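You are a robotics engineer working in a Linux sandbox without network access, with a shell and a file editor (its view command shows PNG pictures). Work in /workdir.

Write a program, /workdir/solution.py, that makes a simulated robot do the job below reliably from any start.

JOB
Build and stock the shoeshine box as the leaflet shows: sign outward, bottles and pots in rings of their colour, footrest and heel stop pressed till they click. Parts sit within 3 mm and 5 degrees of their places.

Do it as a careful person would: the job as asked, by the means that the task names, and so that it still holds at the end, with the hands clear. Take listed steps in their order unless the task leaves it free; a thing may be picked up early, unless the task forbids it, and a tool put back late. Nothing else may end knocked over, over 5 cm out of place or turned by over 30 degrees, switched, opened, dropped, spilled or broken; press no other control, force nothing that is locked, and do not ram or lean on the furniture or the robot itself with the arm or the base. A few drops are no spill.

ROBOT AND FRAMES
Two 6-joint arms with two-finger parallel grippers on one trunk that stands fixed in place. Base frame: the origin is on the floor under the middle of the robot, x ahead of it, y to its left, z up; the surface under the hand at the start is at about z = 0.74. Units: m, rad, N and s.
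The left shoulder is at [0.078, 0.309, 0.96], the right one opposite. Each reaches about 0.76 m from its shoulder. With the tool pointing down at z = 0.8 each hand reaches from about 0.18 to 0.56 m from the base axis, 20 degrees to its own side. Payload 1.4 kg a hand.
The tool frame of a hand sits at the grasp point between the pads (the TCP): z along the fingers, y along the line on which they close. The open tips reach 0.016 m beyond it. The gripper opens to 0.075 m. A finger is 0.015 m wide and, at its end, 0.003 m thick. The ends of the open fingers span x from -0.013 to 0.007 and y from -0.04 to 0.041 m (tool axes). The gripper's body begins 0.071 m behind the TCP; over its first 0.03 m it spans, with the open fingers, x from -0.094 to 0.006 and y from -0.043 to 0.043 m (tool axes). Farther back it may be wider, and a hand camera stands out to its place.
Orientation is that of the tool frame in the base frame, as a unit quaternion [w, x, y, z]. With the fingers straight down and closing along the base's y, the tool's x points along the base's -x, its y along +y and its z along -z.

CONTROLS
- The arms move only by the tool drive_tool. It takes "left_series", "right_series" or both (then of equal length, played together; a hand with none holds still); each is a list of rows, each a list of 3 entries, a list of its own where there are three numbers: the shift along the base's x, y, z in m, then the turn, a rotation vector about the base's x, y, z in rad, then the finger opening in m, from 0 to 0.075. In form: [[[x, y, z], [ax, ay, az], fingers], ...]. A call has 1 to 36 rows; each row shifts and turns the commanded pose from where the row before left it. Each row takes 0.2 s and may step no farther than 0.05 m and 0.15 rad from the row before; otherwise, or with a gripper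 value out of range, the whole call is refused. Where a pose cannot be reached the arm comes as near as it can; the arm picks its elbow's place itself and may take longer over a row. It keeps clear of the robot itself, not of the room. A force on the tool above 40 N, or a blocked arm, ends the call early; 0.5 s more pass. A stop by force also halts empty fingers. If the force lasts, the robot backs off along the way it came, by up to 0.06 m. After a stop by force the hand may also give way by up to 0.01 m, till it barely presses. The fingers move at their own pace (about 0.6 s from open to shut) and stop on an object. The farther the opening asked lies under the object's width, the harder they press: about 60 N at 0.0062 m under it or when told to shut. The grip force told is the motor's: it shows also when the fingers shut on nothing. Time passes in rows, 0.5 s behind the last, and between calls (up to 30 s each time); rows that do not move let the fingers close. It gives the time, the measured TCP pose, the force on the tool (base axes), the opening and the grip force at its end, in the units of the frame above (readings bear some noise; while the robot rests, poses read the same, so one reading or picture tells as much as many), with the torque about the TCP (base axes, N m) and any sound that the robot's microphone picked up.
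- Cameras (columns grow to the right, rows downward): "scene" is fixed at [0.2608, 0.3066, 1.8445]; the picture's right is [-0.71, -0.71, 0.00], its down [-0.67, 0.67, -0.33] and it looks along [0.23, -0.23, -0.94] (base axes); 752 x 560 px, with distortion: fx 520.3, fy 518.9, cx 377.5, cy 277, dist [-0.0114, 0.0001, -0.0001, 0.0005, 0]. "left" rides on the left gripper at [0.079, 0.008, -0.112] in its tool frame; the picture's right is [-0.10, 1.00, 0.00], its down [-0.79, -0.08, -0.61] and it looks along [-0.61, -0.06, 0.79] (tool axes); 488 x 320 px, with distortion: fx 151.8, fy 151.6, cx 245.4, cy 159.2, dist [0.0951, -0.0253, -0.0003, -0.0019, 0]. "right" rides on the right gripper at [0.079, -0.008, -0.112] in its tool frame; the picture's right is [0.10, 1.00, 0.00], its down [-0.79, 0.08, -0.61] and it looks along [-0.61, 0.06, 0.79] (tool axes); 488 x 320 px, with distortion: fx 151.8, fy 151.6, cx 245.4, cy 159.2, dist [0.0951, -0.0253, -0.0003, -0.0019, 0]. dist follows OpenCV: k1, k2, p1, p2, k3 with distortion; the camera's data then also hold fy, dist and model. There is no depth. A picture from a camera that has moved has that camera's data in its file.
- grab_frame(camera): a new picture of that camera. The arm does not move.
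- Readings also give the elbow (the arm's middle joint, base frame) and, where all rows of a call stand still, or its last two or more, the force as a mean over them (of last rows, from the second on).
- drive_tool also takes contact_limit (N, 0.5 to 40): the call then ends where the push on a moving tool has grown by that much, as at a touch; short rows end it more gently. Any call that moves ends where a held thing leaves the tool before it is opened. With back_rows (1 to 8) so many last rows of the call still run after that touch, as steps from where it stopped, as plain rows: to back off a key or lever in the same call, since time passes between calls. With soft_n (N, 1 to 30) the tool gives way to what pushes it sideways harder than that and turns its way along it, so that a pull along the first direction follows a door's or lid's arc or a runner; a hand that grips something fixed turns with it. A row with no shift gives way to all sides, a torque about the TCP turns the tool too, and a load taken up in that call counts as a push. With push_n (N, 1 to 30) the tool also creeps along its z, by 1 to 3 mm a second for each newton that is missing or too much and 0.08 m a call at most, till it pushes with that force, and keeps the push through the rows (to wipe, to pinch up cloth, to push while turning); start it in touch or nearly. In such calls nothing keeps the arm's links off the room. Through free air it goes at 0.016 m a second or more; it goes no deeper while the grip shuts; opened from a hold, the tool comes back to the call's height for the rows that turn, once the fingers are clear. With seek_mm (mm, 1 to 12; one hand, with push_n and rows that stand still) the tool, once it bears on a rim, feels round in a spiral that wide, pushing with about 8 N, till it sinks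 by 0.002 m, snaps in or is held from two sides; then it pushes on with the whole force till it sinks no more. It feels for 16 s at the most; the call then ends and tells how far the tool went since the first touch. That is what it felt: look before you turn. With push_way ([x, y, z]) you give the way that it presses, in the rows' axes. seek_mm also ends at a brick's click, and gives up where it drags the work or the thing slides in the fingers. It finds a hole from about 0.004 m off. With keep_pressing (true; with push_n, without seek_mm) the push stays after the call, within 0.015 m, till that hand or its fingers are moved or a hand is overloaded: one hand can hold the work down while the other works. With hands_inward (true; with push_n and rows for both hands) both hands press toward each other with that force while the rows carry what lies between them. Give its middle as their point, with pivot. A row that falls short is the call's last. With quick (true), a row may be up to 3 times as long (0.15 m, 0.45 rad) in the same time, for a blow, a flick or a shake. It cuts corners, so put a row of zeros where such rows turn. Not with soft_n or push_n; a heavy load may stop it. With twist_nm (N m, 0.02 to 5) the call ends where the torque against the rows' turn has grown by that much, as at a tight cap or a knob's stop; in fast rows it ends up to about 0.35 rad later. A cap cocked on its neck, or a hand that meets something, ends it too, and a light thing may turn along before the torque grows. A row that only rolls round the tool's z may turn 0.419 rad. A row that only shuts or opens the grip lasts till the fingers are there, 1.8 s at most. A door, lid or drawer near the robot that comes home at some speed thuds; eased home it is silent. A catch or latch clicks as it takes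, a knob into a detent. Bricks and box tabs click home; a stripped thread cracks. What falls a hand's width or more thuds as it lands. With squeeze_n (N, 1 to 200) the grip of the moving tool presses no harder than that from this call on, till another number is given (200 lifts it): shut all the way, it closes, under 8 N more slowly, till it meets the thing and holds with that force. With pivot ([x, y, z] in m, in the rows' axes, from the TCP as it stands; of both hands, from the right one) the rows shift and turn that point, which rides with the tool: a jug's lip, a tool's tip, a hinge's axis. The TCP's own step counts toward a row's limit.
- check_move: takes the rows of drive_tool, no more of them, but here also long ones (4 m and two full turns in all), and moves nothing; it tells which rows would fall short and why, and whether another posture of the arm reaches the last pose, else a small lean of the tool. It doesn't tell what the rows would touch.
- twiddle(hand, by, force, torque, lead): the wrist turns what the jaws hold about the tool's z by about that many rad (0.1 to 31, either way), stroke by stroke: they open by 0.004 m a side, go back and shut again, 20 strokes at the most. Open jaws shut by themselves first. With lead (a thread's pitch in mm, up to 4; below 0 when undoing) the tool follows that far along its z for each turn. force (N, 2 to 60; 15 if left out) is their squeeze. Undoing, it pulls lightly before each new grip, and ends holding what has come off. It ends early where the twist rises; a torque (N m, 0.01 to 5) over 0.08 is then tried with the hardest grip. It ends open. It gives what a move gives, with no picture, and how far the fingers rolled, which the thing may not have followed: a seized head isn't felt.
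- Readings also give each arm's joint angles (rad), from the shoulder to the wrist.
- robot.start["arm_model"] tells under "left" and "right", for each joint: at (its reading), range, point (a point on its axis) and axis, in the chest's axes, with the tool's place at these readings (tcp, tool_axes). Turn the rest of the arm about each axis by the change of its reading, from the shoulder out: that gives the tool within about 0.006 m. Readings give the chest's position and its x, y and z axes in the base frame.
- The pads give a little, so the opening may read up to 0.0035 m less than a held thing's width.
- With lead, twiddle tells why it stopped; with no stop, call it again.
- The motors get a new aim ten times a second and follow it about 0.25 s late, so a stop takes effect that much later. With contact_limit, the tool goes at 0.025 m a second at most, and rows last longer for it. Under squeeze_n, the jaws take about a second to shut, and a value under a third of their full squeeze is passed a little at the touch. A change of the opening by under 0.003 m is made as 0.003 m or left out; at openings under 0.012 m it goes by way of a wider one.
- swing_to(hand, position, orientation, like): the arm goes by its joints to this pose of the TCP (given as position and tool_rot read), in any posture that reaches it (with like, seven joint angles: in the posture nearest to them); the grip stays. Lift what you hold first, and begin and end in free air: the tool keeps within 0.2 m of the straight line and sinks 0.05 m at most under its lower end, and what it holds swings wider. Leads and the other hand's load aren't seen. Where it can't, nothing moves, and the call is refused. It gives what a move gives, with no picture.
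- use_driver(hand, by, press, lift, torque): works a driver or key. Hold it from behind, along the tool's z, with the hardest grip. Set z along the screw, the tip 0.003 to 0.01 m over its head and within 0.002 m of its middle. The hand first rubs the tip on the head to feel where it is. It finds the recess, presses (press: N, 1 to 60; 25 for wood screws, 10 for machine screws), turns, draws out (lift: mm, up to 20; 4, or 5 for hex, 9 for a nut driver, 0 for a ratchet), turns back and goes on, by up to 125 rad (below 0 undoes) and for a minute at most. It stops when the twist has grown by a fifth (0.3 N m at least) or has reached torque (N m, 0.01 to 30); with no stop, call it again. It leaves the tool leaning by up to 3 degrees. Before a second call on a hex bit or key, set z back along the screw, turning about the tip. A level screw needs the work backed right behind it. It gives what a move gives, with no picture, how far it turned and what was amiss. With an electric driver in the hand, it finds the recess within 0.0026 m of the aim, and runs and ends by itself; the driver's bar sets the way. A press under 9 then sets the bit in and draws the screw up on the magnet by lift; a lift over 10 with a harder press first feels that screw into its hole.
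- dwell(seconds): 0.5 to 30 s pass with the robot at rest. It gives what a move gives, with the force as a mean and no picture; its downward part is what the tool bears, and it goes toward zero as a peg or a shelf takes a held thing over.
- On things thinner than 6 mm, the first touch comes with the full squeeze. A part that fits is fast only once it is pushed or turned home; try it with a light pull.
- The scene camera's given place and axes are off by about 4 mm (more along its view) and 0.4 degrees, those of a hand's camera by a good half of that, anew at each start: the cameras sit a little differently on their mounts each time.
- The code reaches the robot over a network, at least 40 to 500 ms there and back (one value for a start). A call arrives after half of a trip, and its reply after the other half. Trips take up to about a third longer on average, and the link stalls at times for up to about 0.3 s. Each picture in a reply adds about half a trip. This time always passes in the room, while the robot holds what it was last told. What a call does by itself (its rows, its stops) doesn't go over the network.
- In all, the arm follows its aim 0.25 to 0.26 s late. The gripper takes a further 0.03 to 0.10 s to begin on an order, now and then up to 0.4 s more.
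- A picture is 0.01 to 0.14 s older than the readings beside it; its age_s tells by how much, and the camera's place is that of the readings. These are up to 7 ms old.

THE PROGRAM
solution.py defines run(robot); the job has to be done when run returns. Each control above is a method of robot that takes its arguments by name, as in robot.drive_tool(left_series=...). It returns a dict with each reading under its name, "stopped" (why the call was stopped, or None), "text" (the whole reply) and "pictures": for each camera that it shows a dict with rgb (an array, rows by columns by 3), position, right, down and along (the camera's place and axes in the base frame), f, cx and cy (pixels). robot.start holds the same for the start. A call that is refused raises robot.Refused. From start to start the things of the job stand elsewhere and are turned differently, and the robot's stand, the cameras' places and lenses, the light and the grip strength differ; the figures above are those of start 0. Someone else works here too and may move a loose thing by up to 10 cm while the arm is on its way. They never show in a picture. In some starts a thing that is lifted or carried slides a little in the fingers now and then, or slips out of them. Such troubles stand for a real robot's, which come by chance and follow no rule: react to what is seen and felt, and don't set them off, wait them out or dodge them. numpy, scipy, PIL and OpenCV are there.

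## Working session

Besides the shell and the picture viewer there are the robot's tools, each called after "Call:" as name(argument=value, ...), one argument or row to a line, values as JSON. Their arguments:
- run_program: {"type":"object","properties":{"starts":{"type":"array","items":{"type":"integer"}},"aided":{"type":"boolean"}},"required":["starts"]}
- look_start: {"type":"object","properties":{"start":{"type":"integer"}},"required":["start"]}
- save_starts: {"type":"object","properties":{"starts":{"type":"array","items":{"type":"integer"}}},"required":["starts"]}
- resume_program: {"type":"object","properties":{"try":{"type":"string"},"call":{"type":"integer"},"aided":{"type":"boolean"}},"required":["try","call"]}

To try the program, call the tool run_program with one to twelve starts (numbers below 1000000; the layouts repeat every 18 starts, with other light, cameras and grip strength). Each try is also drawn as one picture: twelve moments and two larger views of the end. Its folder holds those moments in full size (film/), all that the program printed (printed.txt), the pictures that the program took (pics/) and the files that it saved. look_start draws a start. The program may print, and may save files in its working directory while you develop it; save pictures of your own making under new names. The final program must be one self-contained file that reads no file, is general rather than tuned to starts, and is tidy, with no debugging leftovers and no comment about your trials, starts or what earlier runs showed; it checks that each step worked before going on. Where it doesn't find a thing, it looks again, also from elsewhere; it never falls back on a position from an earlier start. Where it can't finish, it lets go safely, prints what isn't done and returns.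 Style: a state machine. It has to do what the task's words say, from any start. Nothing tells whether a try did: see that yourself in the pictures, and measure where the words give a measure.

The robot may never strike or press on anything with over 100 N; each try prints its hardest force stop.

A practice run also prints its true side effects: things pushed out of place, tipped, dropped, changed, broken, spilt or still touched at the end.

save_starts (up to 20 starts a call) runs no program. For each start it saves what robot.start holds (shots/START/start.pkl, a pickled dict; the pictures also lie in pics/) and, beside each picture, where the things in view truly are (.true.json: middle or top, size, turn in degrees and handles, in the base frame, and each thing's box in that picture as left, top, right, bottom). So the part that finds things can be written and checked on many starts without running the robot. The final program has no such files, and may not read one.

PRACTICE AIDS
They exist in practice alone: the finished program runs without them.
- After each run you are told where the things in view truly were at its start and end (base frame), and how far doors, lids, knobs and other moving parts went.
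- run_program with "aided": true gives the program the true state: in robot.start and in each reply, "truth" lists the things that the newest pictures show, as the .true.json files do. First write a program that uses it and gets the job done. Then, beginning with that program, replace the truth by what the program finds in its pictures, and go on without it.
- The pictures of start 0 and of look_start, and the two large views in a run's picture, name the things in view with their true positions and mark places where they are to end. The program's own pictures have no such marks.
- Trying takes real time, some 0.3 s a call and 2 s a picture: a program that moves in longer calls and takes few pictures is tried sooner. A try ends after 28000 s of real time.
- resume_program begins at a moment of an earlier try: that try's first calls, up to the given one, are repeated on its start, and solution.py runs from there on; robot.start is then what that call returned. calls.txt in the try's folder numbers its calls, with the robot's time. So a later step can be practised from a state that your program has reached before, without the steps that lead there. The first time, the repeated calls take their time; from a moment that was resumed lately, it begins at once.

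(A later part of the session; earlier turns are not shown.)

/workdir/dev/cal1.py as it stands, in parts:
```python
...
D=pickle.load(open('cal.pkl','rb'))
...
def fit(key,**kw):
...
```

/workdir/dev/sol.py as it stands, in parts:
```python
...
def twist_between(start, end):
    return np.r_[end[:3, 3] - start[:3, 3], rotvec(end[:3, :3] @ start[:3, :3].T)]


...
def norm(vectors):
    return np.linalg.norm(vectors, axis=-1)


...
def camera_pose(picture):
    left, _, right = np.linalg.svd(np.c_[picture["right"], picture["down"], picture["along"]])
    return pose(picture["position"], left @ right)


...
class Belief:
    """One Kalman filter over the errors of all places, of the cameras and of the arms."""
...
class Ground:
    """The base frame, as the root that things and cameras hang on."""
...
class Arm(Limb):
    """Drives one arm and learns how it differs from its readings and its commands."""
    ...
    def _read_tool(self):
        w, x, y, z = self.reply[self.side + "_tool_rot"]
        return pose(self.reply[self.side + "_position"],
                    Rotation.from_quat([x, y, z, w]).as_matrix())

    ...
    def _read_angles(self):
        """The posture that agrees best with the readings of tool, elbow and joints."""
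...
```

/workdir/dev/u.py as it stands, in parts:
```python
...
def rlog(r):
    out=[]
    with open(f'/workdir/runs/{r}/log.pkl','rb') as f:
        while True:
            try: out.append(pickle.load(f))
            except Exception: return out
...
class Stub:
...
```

```bash
cd /workdir/dev && export OMP_NUM_THREADS=1 OPENBLAS_NUM_THREADS=1 && python3 - <<'E'
from cal1 import *
k=('021_start2','left'); c,v,e=fit(k)
for x,r in zip(D[k]['d'],e):
    if 66<x[4]<90 or abs(r).max()>2: print(x[4],x[3],x[0],r)
n=0
for kk,kw,e in rlog('021_start2')[1:]:
    if kk in('drive_tool','grab_frame','dwell','swing_to'):
        n+=1
        if 69<=n<=78 and kk=='drive_tool': print(n,list(kw),len(list(kw.values())[0]),e['left_joint angles'],e['left_position'],e['left_wrist_force'])
    if kk=='belief' and n in(72,74,78): print(n,e['side'],e['cam'][:3,3]*1e3,np.degrees(e['arms'][0][3][3]))
print(rlog('021_start2')[0][2]['arm_model']['left']['range'])
E
```

```text
72 deck [ 0.17  1.3  -1.13 -0.22  0.53  1.36] [ 4.41  0.94 -0.05 -0.22  1.21  0.65]
83 deck [ 0.13  1.17 -0.96 -0.34  0.54  1.4 ] [ 0.29  0.22 -0.03 -0.43  0.46  0.64]
85 deck [ 0.14  1.31 -1.01 -0.38  0.53  1.4 ] [ 1.58  0.2   0.01 -0.44 -0.09  0.85]
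537 deck [-0.61  0.68 -0.35 -0.41 -0.05 -0.48] [ 0.12  0.49 -0.24  0.21  0.16  2.03]
69 ['left_series'] 36 [-0.169, 1.288, 0.0, 0.433, 1.353, 2.101, 1.349] [0.576, 0.4355, 0.817] [2.8, -0.2, 0.9]
70 ['left_series'] 4 [-0.168, 1.286, 0.0, 0.464, 1.332, 2.1, 1.358] [0.5746, 0.4351, 0.8095] [-2.6, -0.5, -1.7]
71 ['left_series'] 1 [-0.168, 1.302, 0.0, 0.436, 1.349, 2.1, 1.358] [0.5746, 0.4347, 0.8086] [-1.9, -0.3, -0.6]
72 left [566.25 311.51 866.55] [ 0.02 -0.03 -0.04 -0.08 -0.02  0.08]
73 ['left_series'] 12 [-0.155, 1.367, 0.0, 0.358, 1.396, 2.136, 1.347] [0.5704, 0.4336, 0.7978] [-1.5, -2.8, 18.6]
74 left [562.93 309.   853.15] [ 0.01 -0.12 -0.11 -0.11  0.04  0.06]
76 ['left_series'] 15 [-0.171, 1.267, 0.0, 0.459, 1.278, 2.091, 1.365] [0.5914, 0.438, 0.8217] [5.8, 0.9, 0.3]
77 ['left_series'] 1 [-0.171, 1.304, 0.0, 0.403, 1.316, 2.091, 1.363] [0.5893, 0.437, 0.8167] [3.6, 0.1, 0.3]
78 left [577.95 316.27 877.88] [ 0.1  -0.18 -0.16 -0.16  0.04  0.08]
[[-2.58309, 3.01942], [-1.53589, 2.05949], [0.0, 0.0], [0.03491, 3.05433], [-1.53589, 1.53589], [0.03491, 3.10669], [-2.05949, 2.05949]]
```

```bash
cd /workdir/dev && export OMP_NUM_THREADS=1 OPENBLAS_NUM_THREADS=1 && python3 - <<'E'
from u import *; import sol as S, glob
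for run in [r.split('/')[-1] for r in sorted(glob.glob(f'/workdir/runs/021_*'))]:
    L=rlog(run); g=S.Ground(S.Belief()); A={h:S.Arm(Stub(L[0][2]),h,g) for h in('left','right')}; rep=L[0][2]; o=[]
    for n,kw,e in L[1:]:
        if n in('drive_tool','dwell','swing_to'): rep=e
        if n=='grab_frame' and kw['camera']!='scene':
            a=A[kw['camera']]; a.reply=rep; d=S.twist_between(a._read_tool()@a.camera.local,S.camera_pose(e['pictures'][a.side]))*1e3; keys=list(e)
            if S.norm(d[:3])>1.0: o.append((e['n'],round(float(S.norm(d[:3])),1),round(float(a._read_angles()[2]),2)))
    print(run,o)
print(keys)
E
```

```text
021_start0 [(3, 1.4, -0.41), (24, 1.4, 0.21), (29, 1.1, -0.14), (31, 1.1, -0.14), (36, 1.1, -0.01), (38, 1.4, 0.59), (40, 1.1, 0.59), (41, 1.3, 0.05), (43, 1.1, 0.59), (46, 1.6, 0.59), (49, 1.5, 0.59), (50, 1.1, 0.04), (52, 1.8, 0.59), (55, 1.6, 0.59), (58, 1.5, 0.59), (59, 1.1, 0.08), (61, 1.6, 0.59), (72, 1.4, -0.65), (81, 1.2, -0.16), (83, 1.1, -0.16), (84, 1.1, -0.62), (86, 1.1, -0.16), (89, 1.0, -0.16), (90, 1.2, -0.62), (92, 1.1, -0.16), (93, 1.4, -0.62), (95, 1.1, -0.17), (96, 1.2, -0.63), (98, 1.1, -0.16), (99, 1.3, -0.57), (101, 1.2, -0.17), (105, 1.0, -0.66), (109, 1.2, -0.6), (111, 1.2, -0.51), (113, 1.3, -0.51), (144, 1.5, -0.41), (146, 1.4, -0.37), (148, 1.2, -0.37), (150, 1.8, -0.37), (157, 1.3, -0.61), (159, 1.4, -0.61), (162, 1.0, -0.61), (188, 1.2, 0.57), (190, 1.1, 0.62), (196, 1.4, 0.22), (198, 1.2, 0.21), (201, 1.1, 0.21), (202, 1.3, -0.19), (206, 1.3, -0.07), (209, 1.0, 0.0), (212, 1.3, 0.0), (215, 1.1, -0.0), (218, 1.1, -0.05), (242, 1.1, -0.63), (243, 1.1, -0.63), (245, 1.1, -0.63), (246, 1.1, -0.63), (248, 1.1, -0.63), (249, 1.1, -0.63), (251, 1.1, -0.63), (256, 1.3, -0.87), (326, 1.1, -0.75), (336, 1.0, 0.06), (338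, 1.2, 0.06), (342, 1.0, 0.06), (344, 1.0, 0.06), (352, 1.0, 0.17), (354, 1.2, 0.17), (357, 1.2, 0.08), (398, 1.1, -0.2), (400, 1.2, -0.2), (402, 1.0, -0.2), (404, 1.1, -0.21), (406, 1.0, -0.21), (408, 1.2, -0.21), (416, 1.3, -0.05), (424, 1.1, -0.43), (426, 1.1, -0.43), (431, 1.0, -0.43), (452, 1.4, -0.63), (454, 1.2, -0.57), (475, 1.1, 0.38), (478, 1.1, 1.04), (486, 1.7, -0.74), (489, 1.1, 0.7), (491, 1.1, 0.7), (492, 2.1, -0.71), (495, 1.6, -0.71), (498, 1.6, -0.71), (501, 1.7, -0.71), (504, 1.5, -0.71), (507, 1.5, -0.71), (509, 1.0, 0.7), (510, 1.5, -0.71), (512, 1.2, 0.7), (513, 1.5, -0.71), (516, 1.7, -0.81), (518, 1.4, 0.69), (532, 1.2, -0.36), (560, 1.1, -0.68), (591, 1.1, 0.33), (593, 1.2, 0.33), (596, 1.2, 0.33), (603, 1.5, -0.13), (605, 1.1, -0.11), (607, 1.2, -0.11), (610, 1.3, -0.03), (617, 1.0, 0.33), (618, 1.3, 0.02), (621, 1.0, 0.02), (648, 1.3, 0.12), (650, 1.6, 0.12), (652, 1.4, 0.12), (659, 1.1, -0.25), (679, 1.1, -0.41), (683, 3.1, -0.68)]
021_start1 [(78, 1.1, -0.52), (82, 1.3, -0.45), (84, 1.1, -0.45), (98, 1.0, -0.4), (104, 1.0, -0.36), (123, 1.1, -0.18), (154, 1.5, -0.1), (156, 1.0, -0.02), (158, 1.5, -0.02), (160, 1.1, -0.02), (162, 1.1, -0.02), (228, 1.1, 0.1), (258, 1.1, -0.69), (274, 1.1, 1.19), (276, 1.1, 1.19), (279, 1.1, 1.19), (283, 1.1, -0.6), (285, 1.0, 1.19), (288, 1.0, 1.19), (331, 1.0, -0.72), (333, 1.5, -0.72), (335, 1.4, -0.71), (337, 1.1, -0.71), (339, 1.3, -0.71), (341, 1.5, -0.66), (345, 1.4, -0.53), (347, 1.4, -0.53), (349, 1.4, -0.53), (352, 1.3, -0.65), (384, 1.5, -0.5), (386, 1.3, -0.5), (388, 1.4, -0.51), (390, 1.4, -0.5), (392, 1.4, -0.5), (394, 1.5, -0.44), (396, 1.5, -0.34), (398, 1.4, -0.34), (400, 1.7, -0.34), (403, 1.4, -0.42), (416, 1.0, -0.51), (418, 1.2, -0.46), (420, 1.1, -0.46), (424, 1.0, -0.46), (428, 1.3, -0.33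), (430, 1.1, -0.34), (435, 1.5, -0.41), (448, 1.6, -0.19), (450, 1.2, -0.19), (452, 1.4, -0.19), (454, 1.2, -0.08), (456, 1.6, -0.08), (458, 1.0, -0.08), (461, 1.2, -0.18), (489, 1.7, 0.15), (498, 1.3, -0.21), (500, 1.5, 0.76), (502, 1.4, 0.76), (503, 1.3, -0.19), (505, 1.4, 0.76), (506, 1.1, -0.2), (508, 1.4, 0.76), (509, 1.4, -0.19), (511, 1.5, 0.76), (512, 1.3, -0.19), (514, 1.4, 0.76), (515, 1.2, -0.19), (518, 1.3, -0.26), (563, 1.1, -0.49), (571, 1.0, -0.34), (573, 1.1, -0.25), (579, 1.1, -0.25), (583, 1.1, -0.25), (585, 1.1, -0.25), (588, 1.1, -0.39), (606, 1.1, -0.1), (612, 1.1, -0.11), (634, 1.1, -0.67), (649, 1.1, 0.9), (661, 1.4, 0.26), (663, 1.3, 0.24), (665, 1.1, 0.24), (670, 1.0, 0.94), (703, 1.2, -0.29)]
021_start13 [(3, 1.2, -0.41), (52, 1.2, -0.64), (54, 1.7, 0.54), (56, 1.7, 0.54), (57, 1.1, -0.58), (59, 1.7, 0.54), (60, 1.2, -0.58), (62, 1.7, 0.54), (63, 1.1, -0.58), (65, 1.7, 0.54), (66, 1.3, -0.59), (68, 1.6, 0.54), (69, 1.3, -0.54), (71, 1.7, 0.54), (72, 1.2, -0.54), (75, 1.1, -0.61), (79, 2.0, -0.92), (83, 1.2, -0.81), (85, 1.1, -0.22), (87, 2.0, 1.04), (89, 2.1, 1.04), (90, 1.3, -0.17), (92, 1.9, 1.04), (93, 1.2, -0.17), (95, 2.2, 1.04), (96, 1.4, -0.17), (98, 2.1, 1.04), (101, 2.0, 1.04), (102, 1.3, -0.18), (104, 2.0, 1.04), (105, 1.2, -0.17), (107, 2.1, 1.04), (108, 1.1, -0.15), (110, 2.1, 1.04), (113, 2.0, 1.04), (116, 2.1, 1.04), (117, 1.2, -0.15), (128, 1.2, -0.45), (136, 1.4, -0.73), (138, 1.0, -0.74), (140, 1.7, -0.73), (143, 1.4, -0.83), (147, 1.1, 0.43), (151, 1.1, 0.48), (155, 1.4, 0.53), (157, 1.3, 0.53), (160, 1.4, 0.53), (163, 1.1, 0.53), (182, 1.4, -0.48), (184, 1.4, -0.48), (188, 1.1, 0.38), (190, 1.1, 0.37), (193, 1.2, 0.37), (196, 1.1, 0.37), (216, 1.2, 0.65), (218, 1.0, 0.7), (220, 1.1, 0.7), (223, 1.0, -0.41), (228, 1.0, -0.35),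 (231, 1.0, -0.35), (234, 1.1, -0.22), (243, 1.1, -0.22), (255, 1.2, -0.18), (257, 1.1, -0.18), (259, 1.5, -0.18), (261, 1.5, -0.09), (263, 1.4, -0.09), (265, 1.2, -0.09), (267, 1.2, -0.09), (301, 1.4, -0.21), (303, 1.2, -0.2), (305, 1.2, -0.2), (309, 1.2, -0.13), (311, 1.1, -0.13), (313, 1.1, -0.13), (325, 1.0, -0.43), (329, 1.1, -0.38), (333, 1.1, -0.26), (355, 1.0, -0.64), (364, 2.2, -0.95), (367, 1.8, -0.41), (368, 1.8, -0.41), (372, 1.1, -0.42), (383, 1.2, -0.69), (385, 1.0, -0.54), (389, 1.2, -0.56), (391, 1.2, -0.56), (393, 1.1, -0.57), (395, 1.2, -0.57), (397, 1.4, -0.57), (400, 1.3, -0.69), (412, 1.8, -0.69), (414, 1.9, -0.69), (416, 1.7, -0.69), (418, 1.5, -0.55), (420, 1.7, -0.55), (422, 2.1, -0.55), (425, 1.3, -0.66), (429, 1.6, -0.55), (433, 1.3, -0.42), (437, 1.0, -0.09), (464, 1.8, -0.78), (466, 2.0, -0.7), (468, 1.8, -0.72), (470, 1.7, -0.72), (472, 1.7, -0.72), (474, 1.6, -0.72), (476, 1.9, -0.72), (478, 1.7, -0.6), (480, 1.7, -0.6), (482, 1.7, -0.6), (485, 1.7, -0.73), (490, 1.3, 0.21), (492, 1.6, 0.21), (494, 1.5, 0.21), (496, 1.9, -0.65), (499, 1.1, 0.55), (501, 1.4, 0.55), (502, 1.6, -0.61), (504, 1.4, 0.55), (505, 1.5, -0.6), (507, 1.3, 0.55), (508, 1.6, -0.6), (510, 1.3, 0.55), (511, 1.6, -0.6), (513, 1.2, 0.55), (514, 1.6, -0.6), (517, 1.5, -0.7), (530, 1.4, -0.35), (532, 1.3, -0.35), (534, 1.8, -0.35), (536, 1.3, -0.35), (538, 1.3, -0.28), (540, 1.5, -0.15), (542, 1.2, -0.08), (544, 1.1, -0.08), (546, 1.8, -0.08), (549, 1.4, -0.21), (556, 1.2, -0.81), (561, 1.1, -0.81), (563, 1.5, -0.1), (565, 1.6, -0.08), (567, 1.3, -0.08), (569, 1.7, -0.08), (571, 1.6, 0.03), (573, 1.4, 0.09), (575, 1.6, 0.09), (578, 1.2, 0.01), (580, 1.5, -0.12), (583, 1.6, -0.17), (585, 1.4, -0.14), (587, 1.4, -0.14), (590, 1.4, 0.99), (592, 1.7, 1.0), (594, 1.4, 1.0), (597,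 1.2, 0.96), (602, 1.3, -0.69), (604, 1.3, -0.62), (606, 1.3, -0.63), (608, 1.2, -0.63), (610, 1.0, -0.48), (612, 1.6, 0.57), (614, 1.6, 0.57), (615, 1.3, -0.43), (617, 1.5, 0.57), (618, 1.1, -0.43), (620, 1.5, 0.57), (621, 1.6, -0.43), (623, 1.5, 0.57), (626, 1.5, 0.57), (633, 1.2, -0.57), (660, 1.3, 0.01), (665, 1.4, 0.03), (668, 1.3, 0.03), (671, 1.5, 0.04), (674, 1.3, 0.04), (677, 1.4, 0.04), (683, 1.3, -0.05), (690, 2.4, -0.42)]
021_start15 [(3, 1.1, -0.4), (19, 1.0, -0.22), (27, 2.2, -0.74), (29, 1.7, -0.42), (31, 2.0, -0.42), (33, 2.1, -0.42), (35, 2.0, -0.17), (37, 2.5, -0.15), (40, 2.4, -0.46), (44, 1.7, -0.41), (46, 1.5, -0.4), (48, 1.3, -0.4), (50, 1.4, -0.4), (53, 2.0, 0.18), (55, 1.7, 0.18), (57, 2.0, 0.18), (60, 1.8, 0.16), (63, 1.2, -0.37), (72, 1.5, -0.92), (74, 1.3, -0.74), (76, 1.3, -0.74), (77, 1.6, -0.83), (79, 1.3, -0.75), (80, 1.8, -0.85), (82, 1.3, -0.75), (83, 1.6, -0.85), (85, 1.2, -0.75), (86, 1.2, -0.85), (88, 1.2, -0.75), (89, 2.4, -0.87), (91, 1.2, -0.75), (92, 2.3, -0.8), (94, 1.2, -0.75), (95, 1.5, -0.81), (97, 1.2, -0.74), (98, 1.5, -0.81), (100, 1.2, -0.74), (101, 1.9, -0.81), (102, 1.2, -0.74), (103, 1.9, -0.81), (105, 1.1, -0.74), (106, 1.7, -0.81), (109, 1.4, -0.88), (113, 1.2, -0.84), (115, 1.4, -0.74), (117, 1.1, -0.74), (119, 1.1, -0.73), (121, 1.1, -0.73), (125, 1.4, -0.36), (130, 1.2, -0.29), (133, 1.2, -0.29), (136, 1.5, -0.29), (139, 1.5, -0.3), (142, 1.9, -0.26), (145, 1.7, -0.26), (148, 1.4, -0.26), (151, 2.1, -0.26), (157, 1.4, -0.64), (159, 1.5, -0.55), (161, 1.8, -0.55), (164, 1.6, -0.32), (166, 1.2, -0.31), (168, 1.0, -0.31), (171, 1.0, -0.37), (174, 1.3, 0.85), (176, 1.4, 0.87), (178, 1.4, 0.87), (185, 1.1, -0.32), (211, 1.3, -0.89), (213, 1.2, -0.76), (215, 1.2, -0.76), (219, 1.3, 0.27), (221, 1.3, 0.27), (224, 1.5, 0.27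), (227, 1.6, 0.27), (243, 1.0, 0.61), (245, 1.3, 0.61), (248, 1.4, -0.71), (250, 1.2, -0.32), (252, 1.2, -0.32), (253, 1.2, -0.66), (255, 1.2, -0.32), (256, 1.5, -0.66), (258, 1.1, -0.32), (259, 1.6, -0.52), (261, 1.1, -0.32), (262, 1.6, -0.44), (264, 1.0, -0.32), (265, 1.6, -0.48), (267, 1.0, -0.32), (268, 1.5, -0.49), (270, 1.0, -0.32), (271, 1.5, -0.49), (274, 1.6, -0.56), (288, 1.7, 0.11), (290, 1.9, 0.15), (292, 1.6, 0.15), (294, 1.7, 0.15), (296, 1.7, 0.22), (298, 1.7, 0.22), (300, 1.6, 0.22), (302, 2.0, 0.22), (305, 1.6, 0.16), (337, 1.3, -0.22), (339, 1.3, -0.13), (341, 1.1, -0.13), (343, 1.5, -0.13), (345, 2.0, -0.51), (347, 1.6, -0.51), (349, 1.3, -0.51), (351, 1.8, -0.51), (353, 1.5, -0.37), (355, 2.0, -0.37), (358, 1.8, -0.45), (389, 2.5, 0.99), (391, 2.3, 1.11), (393, 2.3, 1.11), (395, 1.8, -0.37), (397, 1.9, -0.34), (399, 1.7, -0.34), (401, 1.8, -0.23), (403, 1.9, -0.23), (405, 1.9, -0.23), (408, 2.3, -0.3), (410, 2.2, -0.95), (419, 1.7, -0.51), (421, 1.9, -0.44), (423, 1.5, -0.44), (425, 1.3, -0.44), (427, 1.8, -0.43), (429, 1.5, -0.35), (431, 1.5, -0.34), (433, 1.6, -0.34), (436, 1.6, -0.42), (439, 1.4, 0.8), (441, 1.1, 0.91), (443, 1.2, 0.91), (450, 1.0, -0.46), (452, 1.2, -0.43), (458, 1.1, -0.35), (464, 1.0, -0.83), (466, 1.3, -0.66), (468, 1.5, -0.67), (470, 1.4, -0.68), (472, 1.7, -0.59), (474, 1.2, -0.59), (476, 1.2, -0.59), (478, 1.5, -0.59), (480, 1.7, -0.59), (482, 1.7, -0.59), (484, 1.4, -0.46), (486, 1.2, -0.46), (488, 1.7, -0.46), (491, 2.0, -0.59), (502, 2.6, -0.66), (505, 1.9, 0.25), (507, 1.9, 0.25), (508, 2.4, -0.64), (510, 1.8, 0.25), (511, 2.5, -0.64), (513, 1.9, 0.25), (514, 2.9, -0.64), (516, 1.8, 0.25), (517, 2.5, -0.63), (520, 2.3, -0.74), (522, 1.4, 0.11), (526, 1.6, -0.76), (528, 1.9, -0.63), (530, 1.7, -0.63), (532, 1.5, -0.67),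 (534, 1.8, -0.66), (536, 1.5, -0.67), (538, 1.7, -0.67), (539, 1.7, -0.67), (541, 1.7, -0.67), (543, 1.7, -0.67), (545, 1.5, -0.67), (548, 1.3, -0.77), (568, 1.2, -0.24), (578, 2.0, 0.14), (580, 2.4, 0.21), (582, 2.3, 0.21), (584, 2.3, 0.21), (586, 1.9, -0.79), (588, 2.2, -0.79), (590, 1.8, -0.77), (592, 1.9, -0.77), (594, 2.4, -0.83), (599, 2.3, -0.83), (602, 2.1, -0.84), (605, 2.1, -0.84), (608, 2.1, -0.84), (612, 2.3, -0.63), (615, 2.3, -0.55), (618, 2.3, -0.55), (621, 2.1, -0.54), (623, 2.0, -0.54), (626, 2.1, -0.54), (629, 2.3, -0.69), (632, 1.0, 0.23), (639, 1.5, -0.53), (644, 1.5, -0.49), (647, 1.6, -0.49), (650, 1.6, -0.48), (653, 1.7, -0.48), (656, 1.2, -0.48), (659, 1.4, -0.48), (664, 1.3, -0.6), (671, 1.0, -0.77), (677, 2.7, 0.99), (679, 2.5, 0.99), (681, 2.8, 1.0), (683, 2.2, 1.0), (685, 2.2, 1.0), (688, 2.2, 0.96), (691, 2.1, 0.3), (693, 2.2, 0.29), (695, 2.2, 0.29), (697, 2.2, 0.29), (700, 2.9, -0.53), (705, 2.9, -0.47), (708, 3.1, -0.47), (711, 2.7, -0.47), (714, 2.8, -0.47), (719, 2.9, -0.58), (727, 2.1, -0.85)]
021_start2 [(19, 1.0, -0.23), (24, 1.1, -0.33), (27, 1.1, -0.49), (29, 1.6, -0.44), (31, 1.5, -0.43), (33, 1.5, -0.44), (36, 1.1, 0.11), (38, 2.2, 0.5), (40, 2.1, 0.5), (41, 1.4, 0.14), (43, 2.1, 0.5), (44, 1.4, 0.14), (46, 2.1, 0.5), (47, 1.4, 0.14), (49, 2.0, 0.5), (50, 1.4, 0.15), (52, 1.9, 0.5), (53, 1.2, 0.15), (55, 1.9, 0.5), (56, 1.6, 0.17), (58, 1.9, 0.5), (59, 1.5, 0.17), (61, 1.9, 0.5), (62, 1.6, 0.17), (64, 1.9, 0.5), (65, 1.5, 0.17), (68, 1.6, 0.12), (72, 3.7, -1.13), (74, 1.8, -1.21), (78, 6.3, -1.17), (79, 8.2, -1.17), (80, 1.8, 0.5), (83, 1.0, -0.96), (85, 1.0, -1.01), (87, 1.2, -1.01), (92, 1.0, -1.02), (95, 1.7, -0.62), (97, 2.3, 0.15), (99, 2.2, 0.15), (100, 1.0, -0.59), (102, 2.3, 0.15), (103, 1.1, -0.59), (105, 2.4, 0.15), (106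, 1.3, -0.59), (108, 2.1, 0.15), (109, 1.7, -0.59), (111, 2.1, 0.15), (112, 1.3, -0.59), (114, 2.1, 0.15), (115, 1.5, -0.58), (117, 2.2, 0.15), (118, 1.3, -0.53), (120, 2.1, 0.15), (121, 1.4, -0.52), (123, 2.1, 0.15), (124, 1.3, -0.53), (127, 1.4, -0.6), (130, 1.1, -0.79), (132, 1.5, -0.69), (134, 1.4, -0.69), (138, 2.1, 0.07), (140, 2.0, 0.07), (143, 2.2, 0.07), (146, 2.1, 0.07), (149, 2.3, 0.07), (152, 2.4, 0.07), (155, 2.5, 0.07), (166, 1.1, -0.58), (171, 2.0, -0.41), (173, 2.0, -0.41), (176, 2.0, -0.41), (179, 2.3, -0.41), (182, 2.0, -0.42), (185, 2.1, -0.42), (188, 2.2, -0.42), (191, 2.2, -0.42), (199, 1.2, 0.28), (201, 1.3, 0.32), (203, 1.3, 0.32), (205, 1.1, -0.34), (207, 2.5, 0.46), (209, 2.3, 0.46), (210, 1.2, -0.3), (212, 2.3, 0.46), (213, 1.1, -0.3), (215, 2.3, 0.46), (216, 1.5, -0.3), (218, 2.4, 0.46), (219, 1.1, -0.31), (221, 2.4, 0.46), (222, 1.4, -0.32), (224, 2.3, 0.46), (225, 1.1, -0.29), (227, 2.3, 0.46), (228, 1.2, -0.29), (230, 2.4, 0.46), (233, 2.4, 0.46), (234, 1.2, -0.12), (236, 2.3, 0.46), (237, 1.1, -0.12), (239, 2.2, 0.46), (240, 1.0, -0.12), (242, 2.3, 0.46), (244, 2.3, 0.46), (247, 2.2, 0.46), (248, 1.3, -0.12), (250, 2.2, 0.46), (251, 1.5, -0.12), (252, 2.2, 0.46), (253, 1.5, -0.12), (255, 2.2, 0.46), (256, 1.3, -0.12), (257, 2.2, 0.46), (258, 1.3, -0.12), (260, 2.2, 0.46), (261, 1.1, -0.12), (264, 1.1, -0.19), (286, 1.1, 0.0), (294, 2.1, -0.03), (296, 1.9, -0.03), (299, 1.9, -0.03), (302, 2.0, -0.03), (327, 1.3, 0.05), (339, 1.0, 0.08), (351, 1.3, -0.67), (355, 1.1, -0.57), (357, 1.1, -0.56), (360, 1.4, -0.57), (363, 1.4, -0.77), (365, 1.2, -0.75), (367, 1.1, -0.77), (369, 1.2, -0.77), (371, 1.2, -0.77), (373, 1.2, -0.77), (375, 3.0, -0.77), (381, 1.1, -0.68), (383, 1.1, -0.68), (385, 1.0, -0.68), (386, 1.1, -0.68), (391, 1.0, -0.81), (397,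 1.1, -0.67), (399, 1.1, -0.67), (401, 1.2, -0.68), (403, 1.2, -0.68), (405, 1.3, 0.01), (407, 1.1, 0.0), (409, 1.2, 0.0), (411, 1.3, 0.05), (413, 1.7, 0.15), (415, 1.3, 0.15), (417, 1.5, 0.15), (420, 1.2, 0.07), (423, 1.7, 0.4), (425, 1.4, 0.47), (427, 1.6, 0.47), (429, 1.7, 0.47), (432, 1.9, -0.53), (434, 1.7, -0.47), (436, 1.8, -0.47), (438, 1.9, -0.47), (440, 1.9, -0.36), (442, 1.8, -0.36), (445, 1.9, -0.43), (447, 1.4, -0.24), (448, 1.7, -0.43), (449, 1.6, -0.24), (456, 1.1, -0.61), (458, 1.1, -0.61), (481, 1.3, 0.01), (483, 1.3, 0.11), (485, 1.6, 0.11), (487, 1.4, 0.1), (489, 1.5, 0.1), (491, 1.3, 0.1), (494, 1.4, 0.01), (499, 1.1, 0.04), (505, 1.1, -0.22), (507, 1.2, -0.22), (509, 1.7, -0.22), (511, 1.7, -0.22), (513, 1.7, -0.22), (515, 1.4, -0.22), (517, 1.5, -0.18), (519, 1.5, -0.08), (521, 1.7, -0.08), (523, 1.9, -0.08), (525, 1.7, -0.08), (528, 1.4, -0.2), (533, 1.1, -0.44), (535, 1.0, -0.44), (537, 1.0, -0.35), (539, 1.5, -0.35), (541, 1.1, -0.35), (543, 1.5, -0.35), (545, 1.5, -0.31), (547, 1.0, -0.21), (551, 1.2, -0.21), (554, 1.0, -0.32), (558, 1.6, 0.93), (560, 2.0, 0.97), (562, 1.8, 0.97), (564, 2.3, 0.97), (566, 2.3, 0.97), (570, 2.8, -0.92), (575, 2.3, -0.88), (578, 1.8, -0.9), (581, 1.7, -0.9), (584, 2.0, -0.91), (587, 1.9, -0.9), (590, 1.7, -1.13), (600, 1.2, -0.34), (602, 1.0, -0.34), (610, 1.1, 0.2), (624, 1.0, -0.53), (626, 1.1, -0.53), (628, 1.4, -0.4), (630, 1.4, -0.37), (634, 1.5, -0.38), (636, 1.2, -0.38), (638, 1.2, -0.23), (640, 1.6, -0.15), (642, 1.4, -0.15), (645, 1.3, -0.28), (648, 1.4, 0.75), (650, 1.5, 0.78), (652, 1.5, 0.78), (654, 1.3, -0.35), (656, 2.1, 0.34), (658, 2.1, 0.35), (659, 1.4, -0.31), (661, 2.1, 0.35), (662, 1.7, -0.32), (664, 2.1, 0.35), (665, 1.1, -0.28), (667, 1.9, 0.35), (668, 1.3, -0.28), (673, 1.4, -0.4), (677, 1.1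, 0.09), (679, 1.0, 0.12), (683, 1.7, 0.88), (685, 1.8, 0.89), (687, 2.0, 0.89), (690, 2.2, 0.85), (694, 1.8, 0.64), (696, 1.8, 0.64), (698, 2.0, 0.64), (701, 2.2, -0.61), (706, 2.3, -0.58), (709, 2.5, -0.55), (712, 2.2, -0.55), (715, 2.2, -0.55), (718, 2.2, -0.55), (723, 2.0, -0.66), (729, 1.2, -0.35), (731, 1.3, -0.2), (733, 1.3, -0.2), (735, 1.2, -0.2), (740, 1.2, -0.33), (742, 1.1, -0.17), (745, 2.4, -0.15)]
021_start3 [(3, 1.3, -0.41), (24, 1.1, 0.56), (27, 1.4, -0.15), (29, 1.4, -0.12), (31, 1.3, -0.12), (33, 1.0, -0.12), (35, 1.1, -0.12), (43, 1.0, 0.01), (46, 1.3, 0.01), (49, 1.5, 0.0), (51, 1.0, 0.7), (52, 1.1, 0.04), (54, 1.0, 0.7), (57, 1.0, 0.7), (60, 1.1, 0.7), (61, 1.4, 0.04), (64, 1.1, -0.0), (68, 1.6, -0.96), (70, 1.0, -0.83), (74, 1.1, -0.82), (77, 1.5, -0.62), (79, 1.0, 0.3), (82, 1.1, -0.55), (85, 1.3, -0.55), (88, 1.4, -0.55), (91, 1.2, -0.56), (94, 1.4, -0.5), (97, 1.2, -0.5), (99, 1.1, 0.3), (100, 1.4, -0.51), (103, 1.1, -0.58), (111, 1.1, -0.51), (148, 1.3, -0.36), (150, 1.2, -0.32), (160, 1.1, 0.16), (163, 1.1, 0.16), (166, 1.0, 0.16), (169, 1.0, 0.13), (172, 1.0, 0.15), (188, 1.3, 0.6), (190, 1.4, 0.65), (192, 1.6, 0.65), (194, 1.1, 0.65), (196, 1.3, -0.3), (201, 1.0, -0.22), (204, 1.5, -0.21), (206, 1.1, 0.3), (207, 1.3, -0.18), (211, 1.2, -0.08), (214, 1.2, -0.01), (217, 1.2, -0.01), (220, 1.1, -0.01), (223, 1.4, -0.07), (249, 2.0, 0.85), (251, 1.7, 0.93), (253, 2.0, 0.93), (262, 1.0, -0.53), (269, 1.2, -0.58), (275, 1.1, -0.86), (277, 1.4, -0.76), (279, 1.3, -0.76), (281, 1.4, -0.49), (283, 1.9, -0.49), (285, 1.4, -0.49), (287, 1.6, -0.42), (289, 1.5, -0.42), (292, 1.6, -0.48), (298, 1.4, -0.38), (300, 1.3, -0.38), (334, 1.1, -0.71), (336, 1.5, -0.71), (338, 1.8, -0.71), (340, 1.2, -0.71), (342, 1.3, -0.7), (344, 1.3, -0.64), (346, 1.2, -0.51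), (348, 1.3, -0.51), (350, 1.4, -0.51), (353, 1.2, -0.61), (355, 1.2, -0.56), (398, 1.9, -0.51), (400, 1.7, -0.45), (402, 1.5, -0.45), (404, 1.8, -0.45), (406, 1.8, -0.36), (408, 1.9, -0.35), (409, 1.9, -0.35), (411, 2.1, -0.38), (413, 1.9, -0.37), (415, 1.7, -0.33), (417, 1.7, -0.31), (419, 1.3, -0.28), (421, 1.8, -0.28), (423, 1.8, -0.28), (425, 1.7, -0.28), (428, 1.8, -0.38), (441, 1.8, -0.29), (443, 1.4, -0.29), (445, 2.0, -0.29), (447, 2.1, -0.24), (449, 2.2, -0.14), (451, 2.0, -0.14), (454, 2.1, -0.25), (457, 1.6, 0.5), (459, 1.1, 0.55), (461, 1.6, 0.55), (463, 1.6, -0.51), (466, 1.5, 0.63), (468, 1.5, 0.63), (469, 1.6, -0.45), (471, 1.5, 0.63), (472, 1.8, -0.45), (474, 1.5, 0.63), (475, 1.6, -0.45), (477, 1.6, 0.63), (478, 1.6, -0.44), (480, 1.5, 0.63), (481, 1.4, -0.44), (483, 1.5, 0.63), (484, 1.8, -0.44), (487, 1.6, -0.53), (497, 1.0, 0.17), (499, 1.2, 0.17), (501, 1.1, 0.17), (507, 1.2, 0.34), (509, 1.2, 0.39), (520, 1.9, -0.84), (522, 1.7, -0.87), (524, 1.3, -0.87), (526, 1.7, -0.87), (528, 1.6, -0.87), (538, 1.1, 0.86), (540, 1.0, 0.86), (543, 1.0, 0.83), (546, 1.6, 0.71), (548, 1.2, 0.75), (550, 1.6, 0.75), (552, 1.3, 0.75), (555, 1.5, -0.48), (560, 1.5, -0.43), (563, 1.8, -0.43), (569, 1.4, -0.43), (577, 1.0, -0.48), (585, 1.2, -0.44), (588, 1.3, -0.44), (596, 1.6, -0.56), (633, 1.0, -0.16), (676, 1.0, -0.15), (694, 2.6, -0.49)]
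021_start4 [(5, 1.0, 0.17), (24, 1.4, 0.02), (36, 2.1, 0.55), (38, 2.2, 0.55), (39, 1.2, -0.1), (41, 2.0, 0.55), (42, 1.4, -0.11), (44, 2.1, 0.55), (49, 1.2, -0.08), (52, 1.3, -0.08), (58, 1.2, -0.08), (65, 1.4, -0.96), (67, 2.0, -0.83), (71, 1.3, -0.93), (73, 2.8, -0.81), (75, 1.5, -0.83), (77, 1.4, -0.83), (80, 1.3, -0.81), (87, 1.1, -0.57), (90, 1.1, -0.57), (93, 1.1, -0.57), (96, 1.0, -0.57), (106, 1.9, -0.91), (109, 1.7, -0.93), (118, 1.1, -0.96), (123, 1.0, -0.98), (126, 9.5, -1.19), (129, 2.0, -1.15), (131, 1.2, -0.57), (132, 12.0, -1.34), (159, 1.2, -0.86), (161, 2.2, -0.8), (163, 2.2, -0.8), (166, 2.2, -0.79), (169, 2.2, -0.79), (170, 1.3, -0.82), (172, 2.2, -0.79), (173, 1.3, -0.81), (175, 2.2, -0.79), (176, 1.0, -0.84), (178, 2.2, -0.79), (181, 2.3, -0.79), (182, 1.6, -0.85), (184, 2.2, -0.79), (187, 2.2, -0.79), (188, 1.1, -0.69), (193, 2.6, -0.84), (196, 2.3, -0.65), (198, 2.2, -0.58), (200, 2.3, -0.58), (202, 2.4, -0.58), (205, 2.3, -0.58), (208, 1.8, -0.54), (210, 2.1, -0.54), (212, 2.1, -0.54), (214, 2.2, -0.54), (217, 1.8, -0.56), (223, 2.2, -0.55), (224, 2.3, -0.55), (229, 3.1, -0.95), (233, 1.2, -0.83), (237, 1.4, -1.01), (241, 2.3, -1.01), (242, 2.2, -1.01), (244, 1.6, -1.15), (266, 2.4, -0.05), (268, 2.7, -0.05), (270, 2.5, -0.04), (272, 2.5, -0.04), (274, 2.3, -0.03), (276, 2.1, -0.82), (281, 2.2, -0.72), (284, 2.3, -0.7), (287, 2.2, -0.7), (290, 3.5, -0.73), (293, 2.1, -0.72), (296, 2.1, -0.72), (299, 1.9, -0.76), (302, 2.1, -0.71), (305, 2.4, -0.71), (308, 2.0, -0.77), (309, 1.9, -0.77), (314, 1.6, -0.47), (316, 1.6, -0.39), (318, 1.2, -0.39), (320, 1.2, -0.39), (322, 1.1, -0.39), (326, 2.0, 0.17), (328, 2.0, 0.17), (331, 1.7, 0.17), (334, 2.1, 0.17), (337, 2.2, 0.17), (340, 2.2, 0.17), (343, 2.0, 0.17), (346, 2.0, 0.17), (355, 1.4, -0.3), (357, 1.0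, -0.3), (362, 1.9, -0.75), (364, 2.1, -0.75), (367, 2.1, -0.75), (370, 2.2, -0.75), (373, 2.2, -0.75), (376, 2.2, -0.75), (379, 2.0, -0.75), (382, 2.1, -0.75), (385, 2.2, -0.75), (403, 1.1, -0.34), (406, 1.0, -0.34), (412, 1.0, -0.34), (415, 1.1, -0.34), (431, 1.1, 0.34), (435, 1.1, 0.4), (437, 1.1, 0.4), (440, 1.6, -0.63), (442, 1.3, -0.57), (444, 1.3, -0.57), (446, 1.3, -0.57), (448, 1.3, -0.57), (450, 1.2, -0.57), (452, 1.1, -0.57), (454, 1.1, -0.52), (456, 1.4, -0.49), (458, 1.2, -0.49), (459, 1.2, -0.49), (461, 1.5, -0.49), (462, 1.6, -0.49), (464, 1.3, -0.49), (465, 1.3, -0.49), (467, 1.0, -0.49), (469, 1.2, -0.63), (471, 1.2, -0.57), (473, 1.2, -0.58), (475, 1.3, -0.58), (477, 1.1, -0.58), (479, 1.3, -0.55), (481, 1.1, -0.55), (483, 1.1, -0.5), (485, 1.5, -0.5), (487, 1.2, -0.5), (488, 1.2, -0.5), (490, 1.1, -0.51), (491, 1.1, -0.51), (493, 1.0, -0.51), (496, 1.1, -0.52), (498, 1.4, -0.6), (500, 1.1, -0.59), (502, 1.3, -0.59), (504, 1.2, -0.59), (506, 1.3, -0.59), (508, 1.8, -0.6), (510, 1.4, -0.6), (512, 1.6, -0.6), (514, 1.0, 0.82), (516, 1.0, 0.82), (517, 1.4, -0.6), (523, 1.1, -0.63), (526, 1.2, -0.61), (528, 1.1, 0.82), (529, 1.3, -0.62), (531, 1.1, 0.82), (532, 1.2, -0.62), (534, 1.1, 0.81), (535, 1.3, -0.65), (538, 1.6, -0.65), (541, 1.1, -0.65), (544, 1.1, -0.55), (550, 1.5, -0.55), (553, 1.3, -0.55), (556, 1.3, -0.63), (558, 1.9, -0.6), (561, 1.3, 0.2), (565, 1.2, 0.23), (567, 1.4, 0.23), (569, 1.4, 0.23), (574, 1.3, -0.25), (577, 1.1, -0.15), (579, 1.4, -0.09), (581, 1.3, -0.09), (587, 1.6, -0.65), (589, 1.6, -0.6), (591, 1.7, -0.6), (593, 1.6, -0.6), (595, 1.4, -0.53), (597, 1.5, -0.52), (599, 1.4, -0.52), (601, 1.8, -0.52), (604, 1.7, -0.57), (622, 1.0, -0.64), (635, 1.1, -0.62), (639, 1.3, -0.85), (670, 2.0, -0.85), (741, 1.2, -0.64), (743, 1.1, -0.51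), (745, 1.5, -0.51), (747, 1.7, -0.51), (749, 1.1, -0.41), (751, 1.4, -0.41), (754, 1.6, -0.54), (767, 1.5, -0.4), (769, 1.7, -0.4), (771, 1.7, -0.4), (773, 1.7, -0.4), (775, 1.7, -0.4), (777, 1.9, -0.28), (779, 1.9, -0.28), (781, 1.7, -0.28), (784, 1.8, -0.4), (787, 1.1, 0.88), (795, 1.9, -0.71), (800, 1.9, -0.7), (803, 1.8, -0.71), (806, 1.7, -0.7), (809, 1.4, -0.7), (812, 1.9, -0.7), (815, 1.8, -0.7), (818, 1.7, -0.7), (821, 1.7, -0.84), (852, 2.7, -0.43), (854, 2.4, -0.43), (857, 2.2, -0.43), (860, 2.3, -0.43), (863, 2.1, -0.43), (866, 2.3, -0.43), (869, 2.4, -0.43), (872, 2.3, -0.43), (875, 2.1, -0.43), (878, 2.6, -0.44), (885, 1.2, -0.57), (889, 1.2, -0.5), (891, 1.2, -0.5), (893, 1.2, -0.5), (895, 1.3, -0.18), (897, 1.5, -0.18), (899, 1.6, -0.18), (901, 1.7, -0.18), (903, 1.5, -0.05), (905, 1.7, 0.02), (907, 1.5, 0.02), (910, 1.8, -0.08), (914, 1.2, 0.73), (918, 1.1, 0.75), (920, 1.3, 0.75), (922, 1.1, -0.56), (924, 1.4, -0.05), (926, 1.4, -0.05), (929, 1.4, -0.05), (930, 1.2, -0.53), (932, 1.4, -0.05), (935, 1.4, -0.05), (938, 1.4, -0.05), (939, 1.4, -0.55), (941, 1.4, -0.05), (942, 1.0, -0.58), (944, 1.4, -0.05), (947, 1.4, -0.05), (948, 1.3, -0.53), (953, 1.3, -0.84), (971, 1.2, 0.27), (974, 1.1, 0.28), (984, 2.1, -0.51), (989, 2.3, -0.5), (992, 2.3, -0.5), (995, 2.0, -0.5), (998, 1.9, -0.52), (1001, 2.4, -0.46), (1004, 2.2, -0.43), (1007, 2.2, -0.42), (1010, 2.3, -0.42), (1013, 2.1, -0.42), (1016, 1.9, -0.42), (1021, 2.6, -0.56), (1027, 2.2, -0.94), (1029, 1.9, -0.53), (1031, 2.2, -0.54), (1033, 2.1, -0.54), (1035, 1.9, -0.61), (1037, 2.0, -0.61), (1042, 2.1, -0.76), (1048, 1.0, -0.39), (1052, 1.6, -0.99)]
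021_start5 [(3, 1.7, -0.41), (36, 1.1, -0.77), (38, 1.1, -0.77), (41, 1.1, -0.84), (44, 1.2, -0.86), (46, 1.0, -0.83), (54, 1.8, 0.37), (56, 2.2, 0.37), (59, 2.4, 0.36), (62, 2.3, 0.36), (65, 2.3, 0.36), (70, 1.0, -0.05), (79, 1.1, -0.05), (86, 1.2, -0.99), (88, 1.6, -0.94), (90, 1.3, -0.93)]
021_start6 [(24, 1.0, -0.18), (27, 1.0, -0.32), (34, 1.1, 0.15), (36, 1.1, 0.32), (38, 1.2, 0.32), (41, 1.4, 0.32), (42, 1.1, 0.19), (44, 1.1, 0.32), (47, 1.1, 0.31), (48, 1.6, 0.2), (52, 1.1, 0.23), (61, 1.0, 0.17), (76, 1.3, -0.46), (78, 1.5, 0.23), (80, 1.3, 0.23), (81, 1.1, -0.42), (83, 1.4, 0.23), (84, 1.2, -0.42), (86, 1.4, 0.22), (87, 1.2, -0.42), (89, 1.5, 0.22), (92, 1.6, 0.22), (93, 1.1, -0.42), (95, 1.4, 0.22), (96, 1.2, -0.37), (98, 1.5, 0.22), (101, 1.4, 0.22), (102, 1.1, -0.37), (105, 1.0, -0.44), (107, 1.2, 0.22), (117, 1.1, -0.55), (119, 1.3, -0.55), (123, 1.5, 0.16), (125, 1.5, 0.16), (128, 1.4, 0.16), (131, 1.3, 0.16), (134, 1.3, 0.16), (137, 1.3, 0.16), (140, 1.4, 0.16), (143, 1.4, 0.16), (146, 1.5, 0.16), (149, 1.6, 0.16), (177, 1.2, -0.49), (179, 1.3, -0.44), (185, 1.3, -0.37), (193, 1.2, -0.37), (196, 1.2, -0.37), (199, 1.7, -0.37), (202, 1.4, -0.37), (212, 1.2, 0.53), (218, 1.2, -0.28), (220, 1.6, 0.22), (222, 1.5, 0.23), (225, 1.5, 0.23), (226, 1.5, -0.21), (228, 1.4, 0.23), (239, 1.3, -0.0), (247, 1.0, -0.0), (284, 1.1, 0.45), (291, 1.4, -0.6), (293, 1.5, -0.6), (295, 1.1, -0.59), (297, 1.4, -0.61), (299, 1.3, -0.61), (301, 1.2, -0.61), (303, 1.6, -0.61), (305, 1.2, -0.53), (307, 1.1, -0.53), (309, 1.5, -0.53), (310, 1.7, -0.53), (312, 1.2, -0.54), (315, 1.5, -0.6), (336, 1.3, -0.08), (338, 1.4, -0.07), (340, 1.3, -0.07), (342, 1.3, -0.07), (344, 1.4, 0.16), (346, 1.4, 0.16), (348, 1.4, 0.16), (350, 1.6, 0.2), (352, 1.6, 0.2), (354, 1.1, 0.2), (356, 1.5, 0.2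), (359, 1.6, 0.18), (365, 1.2, -0.47), (389, 1.4, 0.68), (391, 1.0, 0.75), (396, 1.3, -0.45), (398, 1.5, -0.45), (400, 1.4, -0.45), (402, 1.3, -0.45), (404, 1.0, -0.35), (406, 1.4, -0.35), (407, 1.4, -0.35), (409, 1.2, -0.35), (412, 1.1, -0.42), (414, 1.2, -0.55), (417, 1.3, 0.41), (419, 1.3, 0.49), (421, 1.3, 0.49), (423, 1.0, -0.55), (425, 1.1, -0.45), (427, 1.2, -0.45), (431, 1.2, -0.45), (438, 1.3, -0.47), (441, 1.7, -0.47), (444, 1.3, -0.37), (447, 1.5, -0.37), (450, 1.4, -0.37), (453, 1.2, -0.46), (455, 1.0, -0.72), (469, 1.1, -0.65), (471, 1.3, -0.57), (473, 1.5, -0.58), (475, 1.4, -0.43), (482, 1.1, -0.55), (484, 1.2, -0.02), (495, 1.2, -0.17), (497, 1.6, -0.17), (499, 1.3, -0.17), (501, 1.5, -0.17), (503, 1.3, -0.17), (505, 1.5, -0.07), (507, 1.6, -0.07), (509, 1.6, -0.07), (512, 1.1, -0.16), (514, 1.5, 0.27), (518, 1.1, 0.02), (524, 1.6, 0.02), (528, 1.1, 0.02), (538, 1.0, 1.19), (542, 2.1, -0.75), (547, 1.5, -0.73), (550, 1.2, -0.75), (553, 1.3, -0.75), (556, 1.4, -0.75), (559, 2.0, -0.76), (562, 1.5, -0.77), (599, 1.0, -0.79), (605, 1.5, -0.56), (607, 1.6, -0.56), (609, 1.1, -0.56), (611, 1.5, -0.56), (613, 1.3, -0.56), (615, 1.4, -0.37), (617, 1.0, -0.3), (619, 1.2, -0.3), (622, 1.1, -0.43), (630, 1.1, 0.72), (634, 1.4, 0.36), (636, 1.6, 0.36), (637, 1.1, -0.29), (639, 1.5, 0.36), (642, 1.6, 0.36), (643, 1.1, -0.28), (645, 1.6, 0.36), (646, 1.1, -0.28), (648, 1.4, 0.36), (649, 1.1, -0.28), (651, 1.8, 0.36), (652, 1.0, -0.28), (654, 1.7, 0.36), (655, 1.2, -0.28), (670, 1.2, -0.49), (674, 1.0, -0.52), (676, 1.0, -0.52), (678, 1.4, -0.03), (680, 1.2, -0.42), (682, 1.2, -0.42), (685, 1.2, -0.42), (688, 1.3, -0.42), (689, 1.2, -0.01), (691, 1.4, -0.42), (692, 1.1, -0.01), (700, 1.2, -0.22), (704, 2.4, -0.08)]
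021_start8 [(3, 1.2, -0.41), (123, 1.1, -0.84), (129, 1.1, -0.65), (132, 1.1, -0.65), (160, 1.1, -0.21), (162, 1.1, -0.21), (191, 1.1, -0.02), (196, 1.1, 0.79), (200, 1.2, 0.84), (210, 1.0, -0.67), (218, 1.0, -0.41), (239, 1.3, 0.35)]
['stopped', 'text', 'taken', 'truth', 'pictures', 'n']
```

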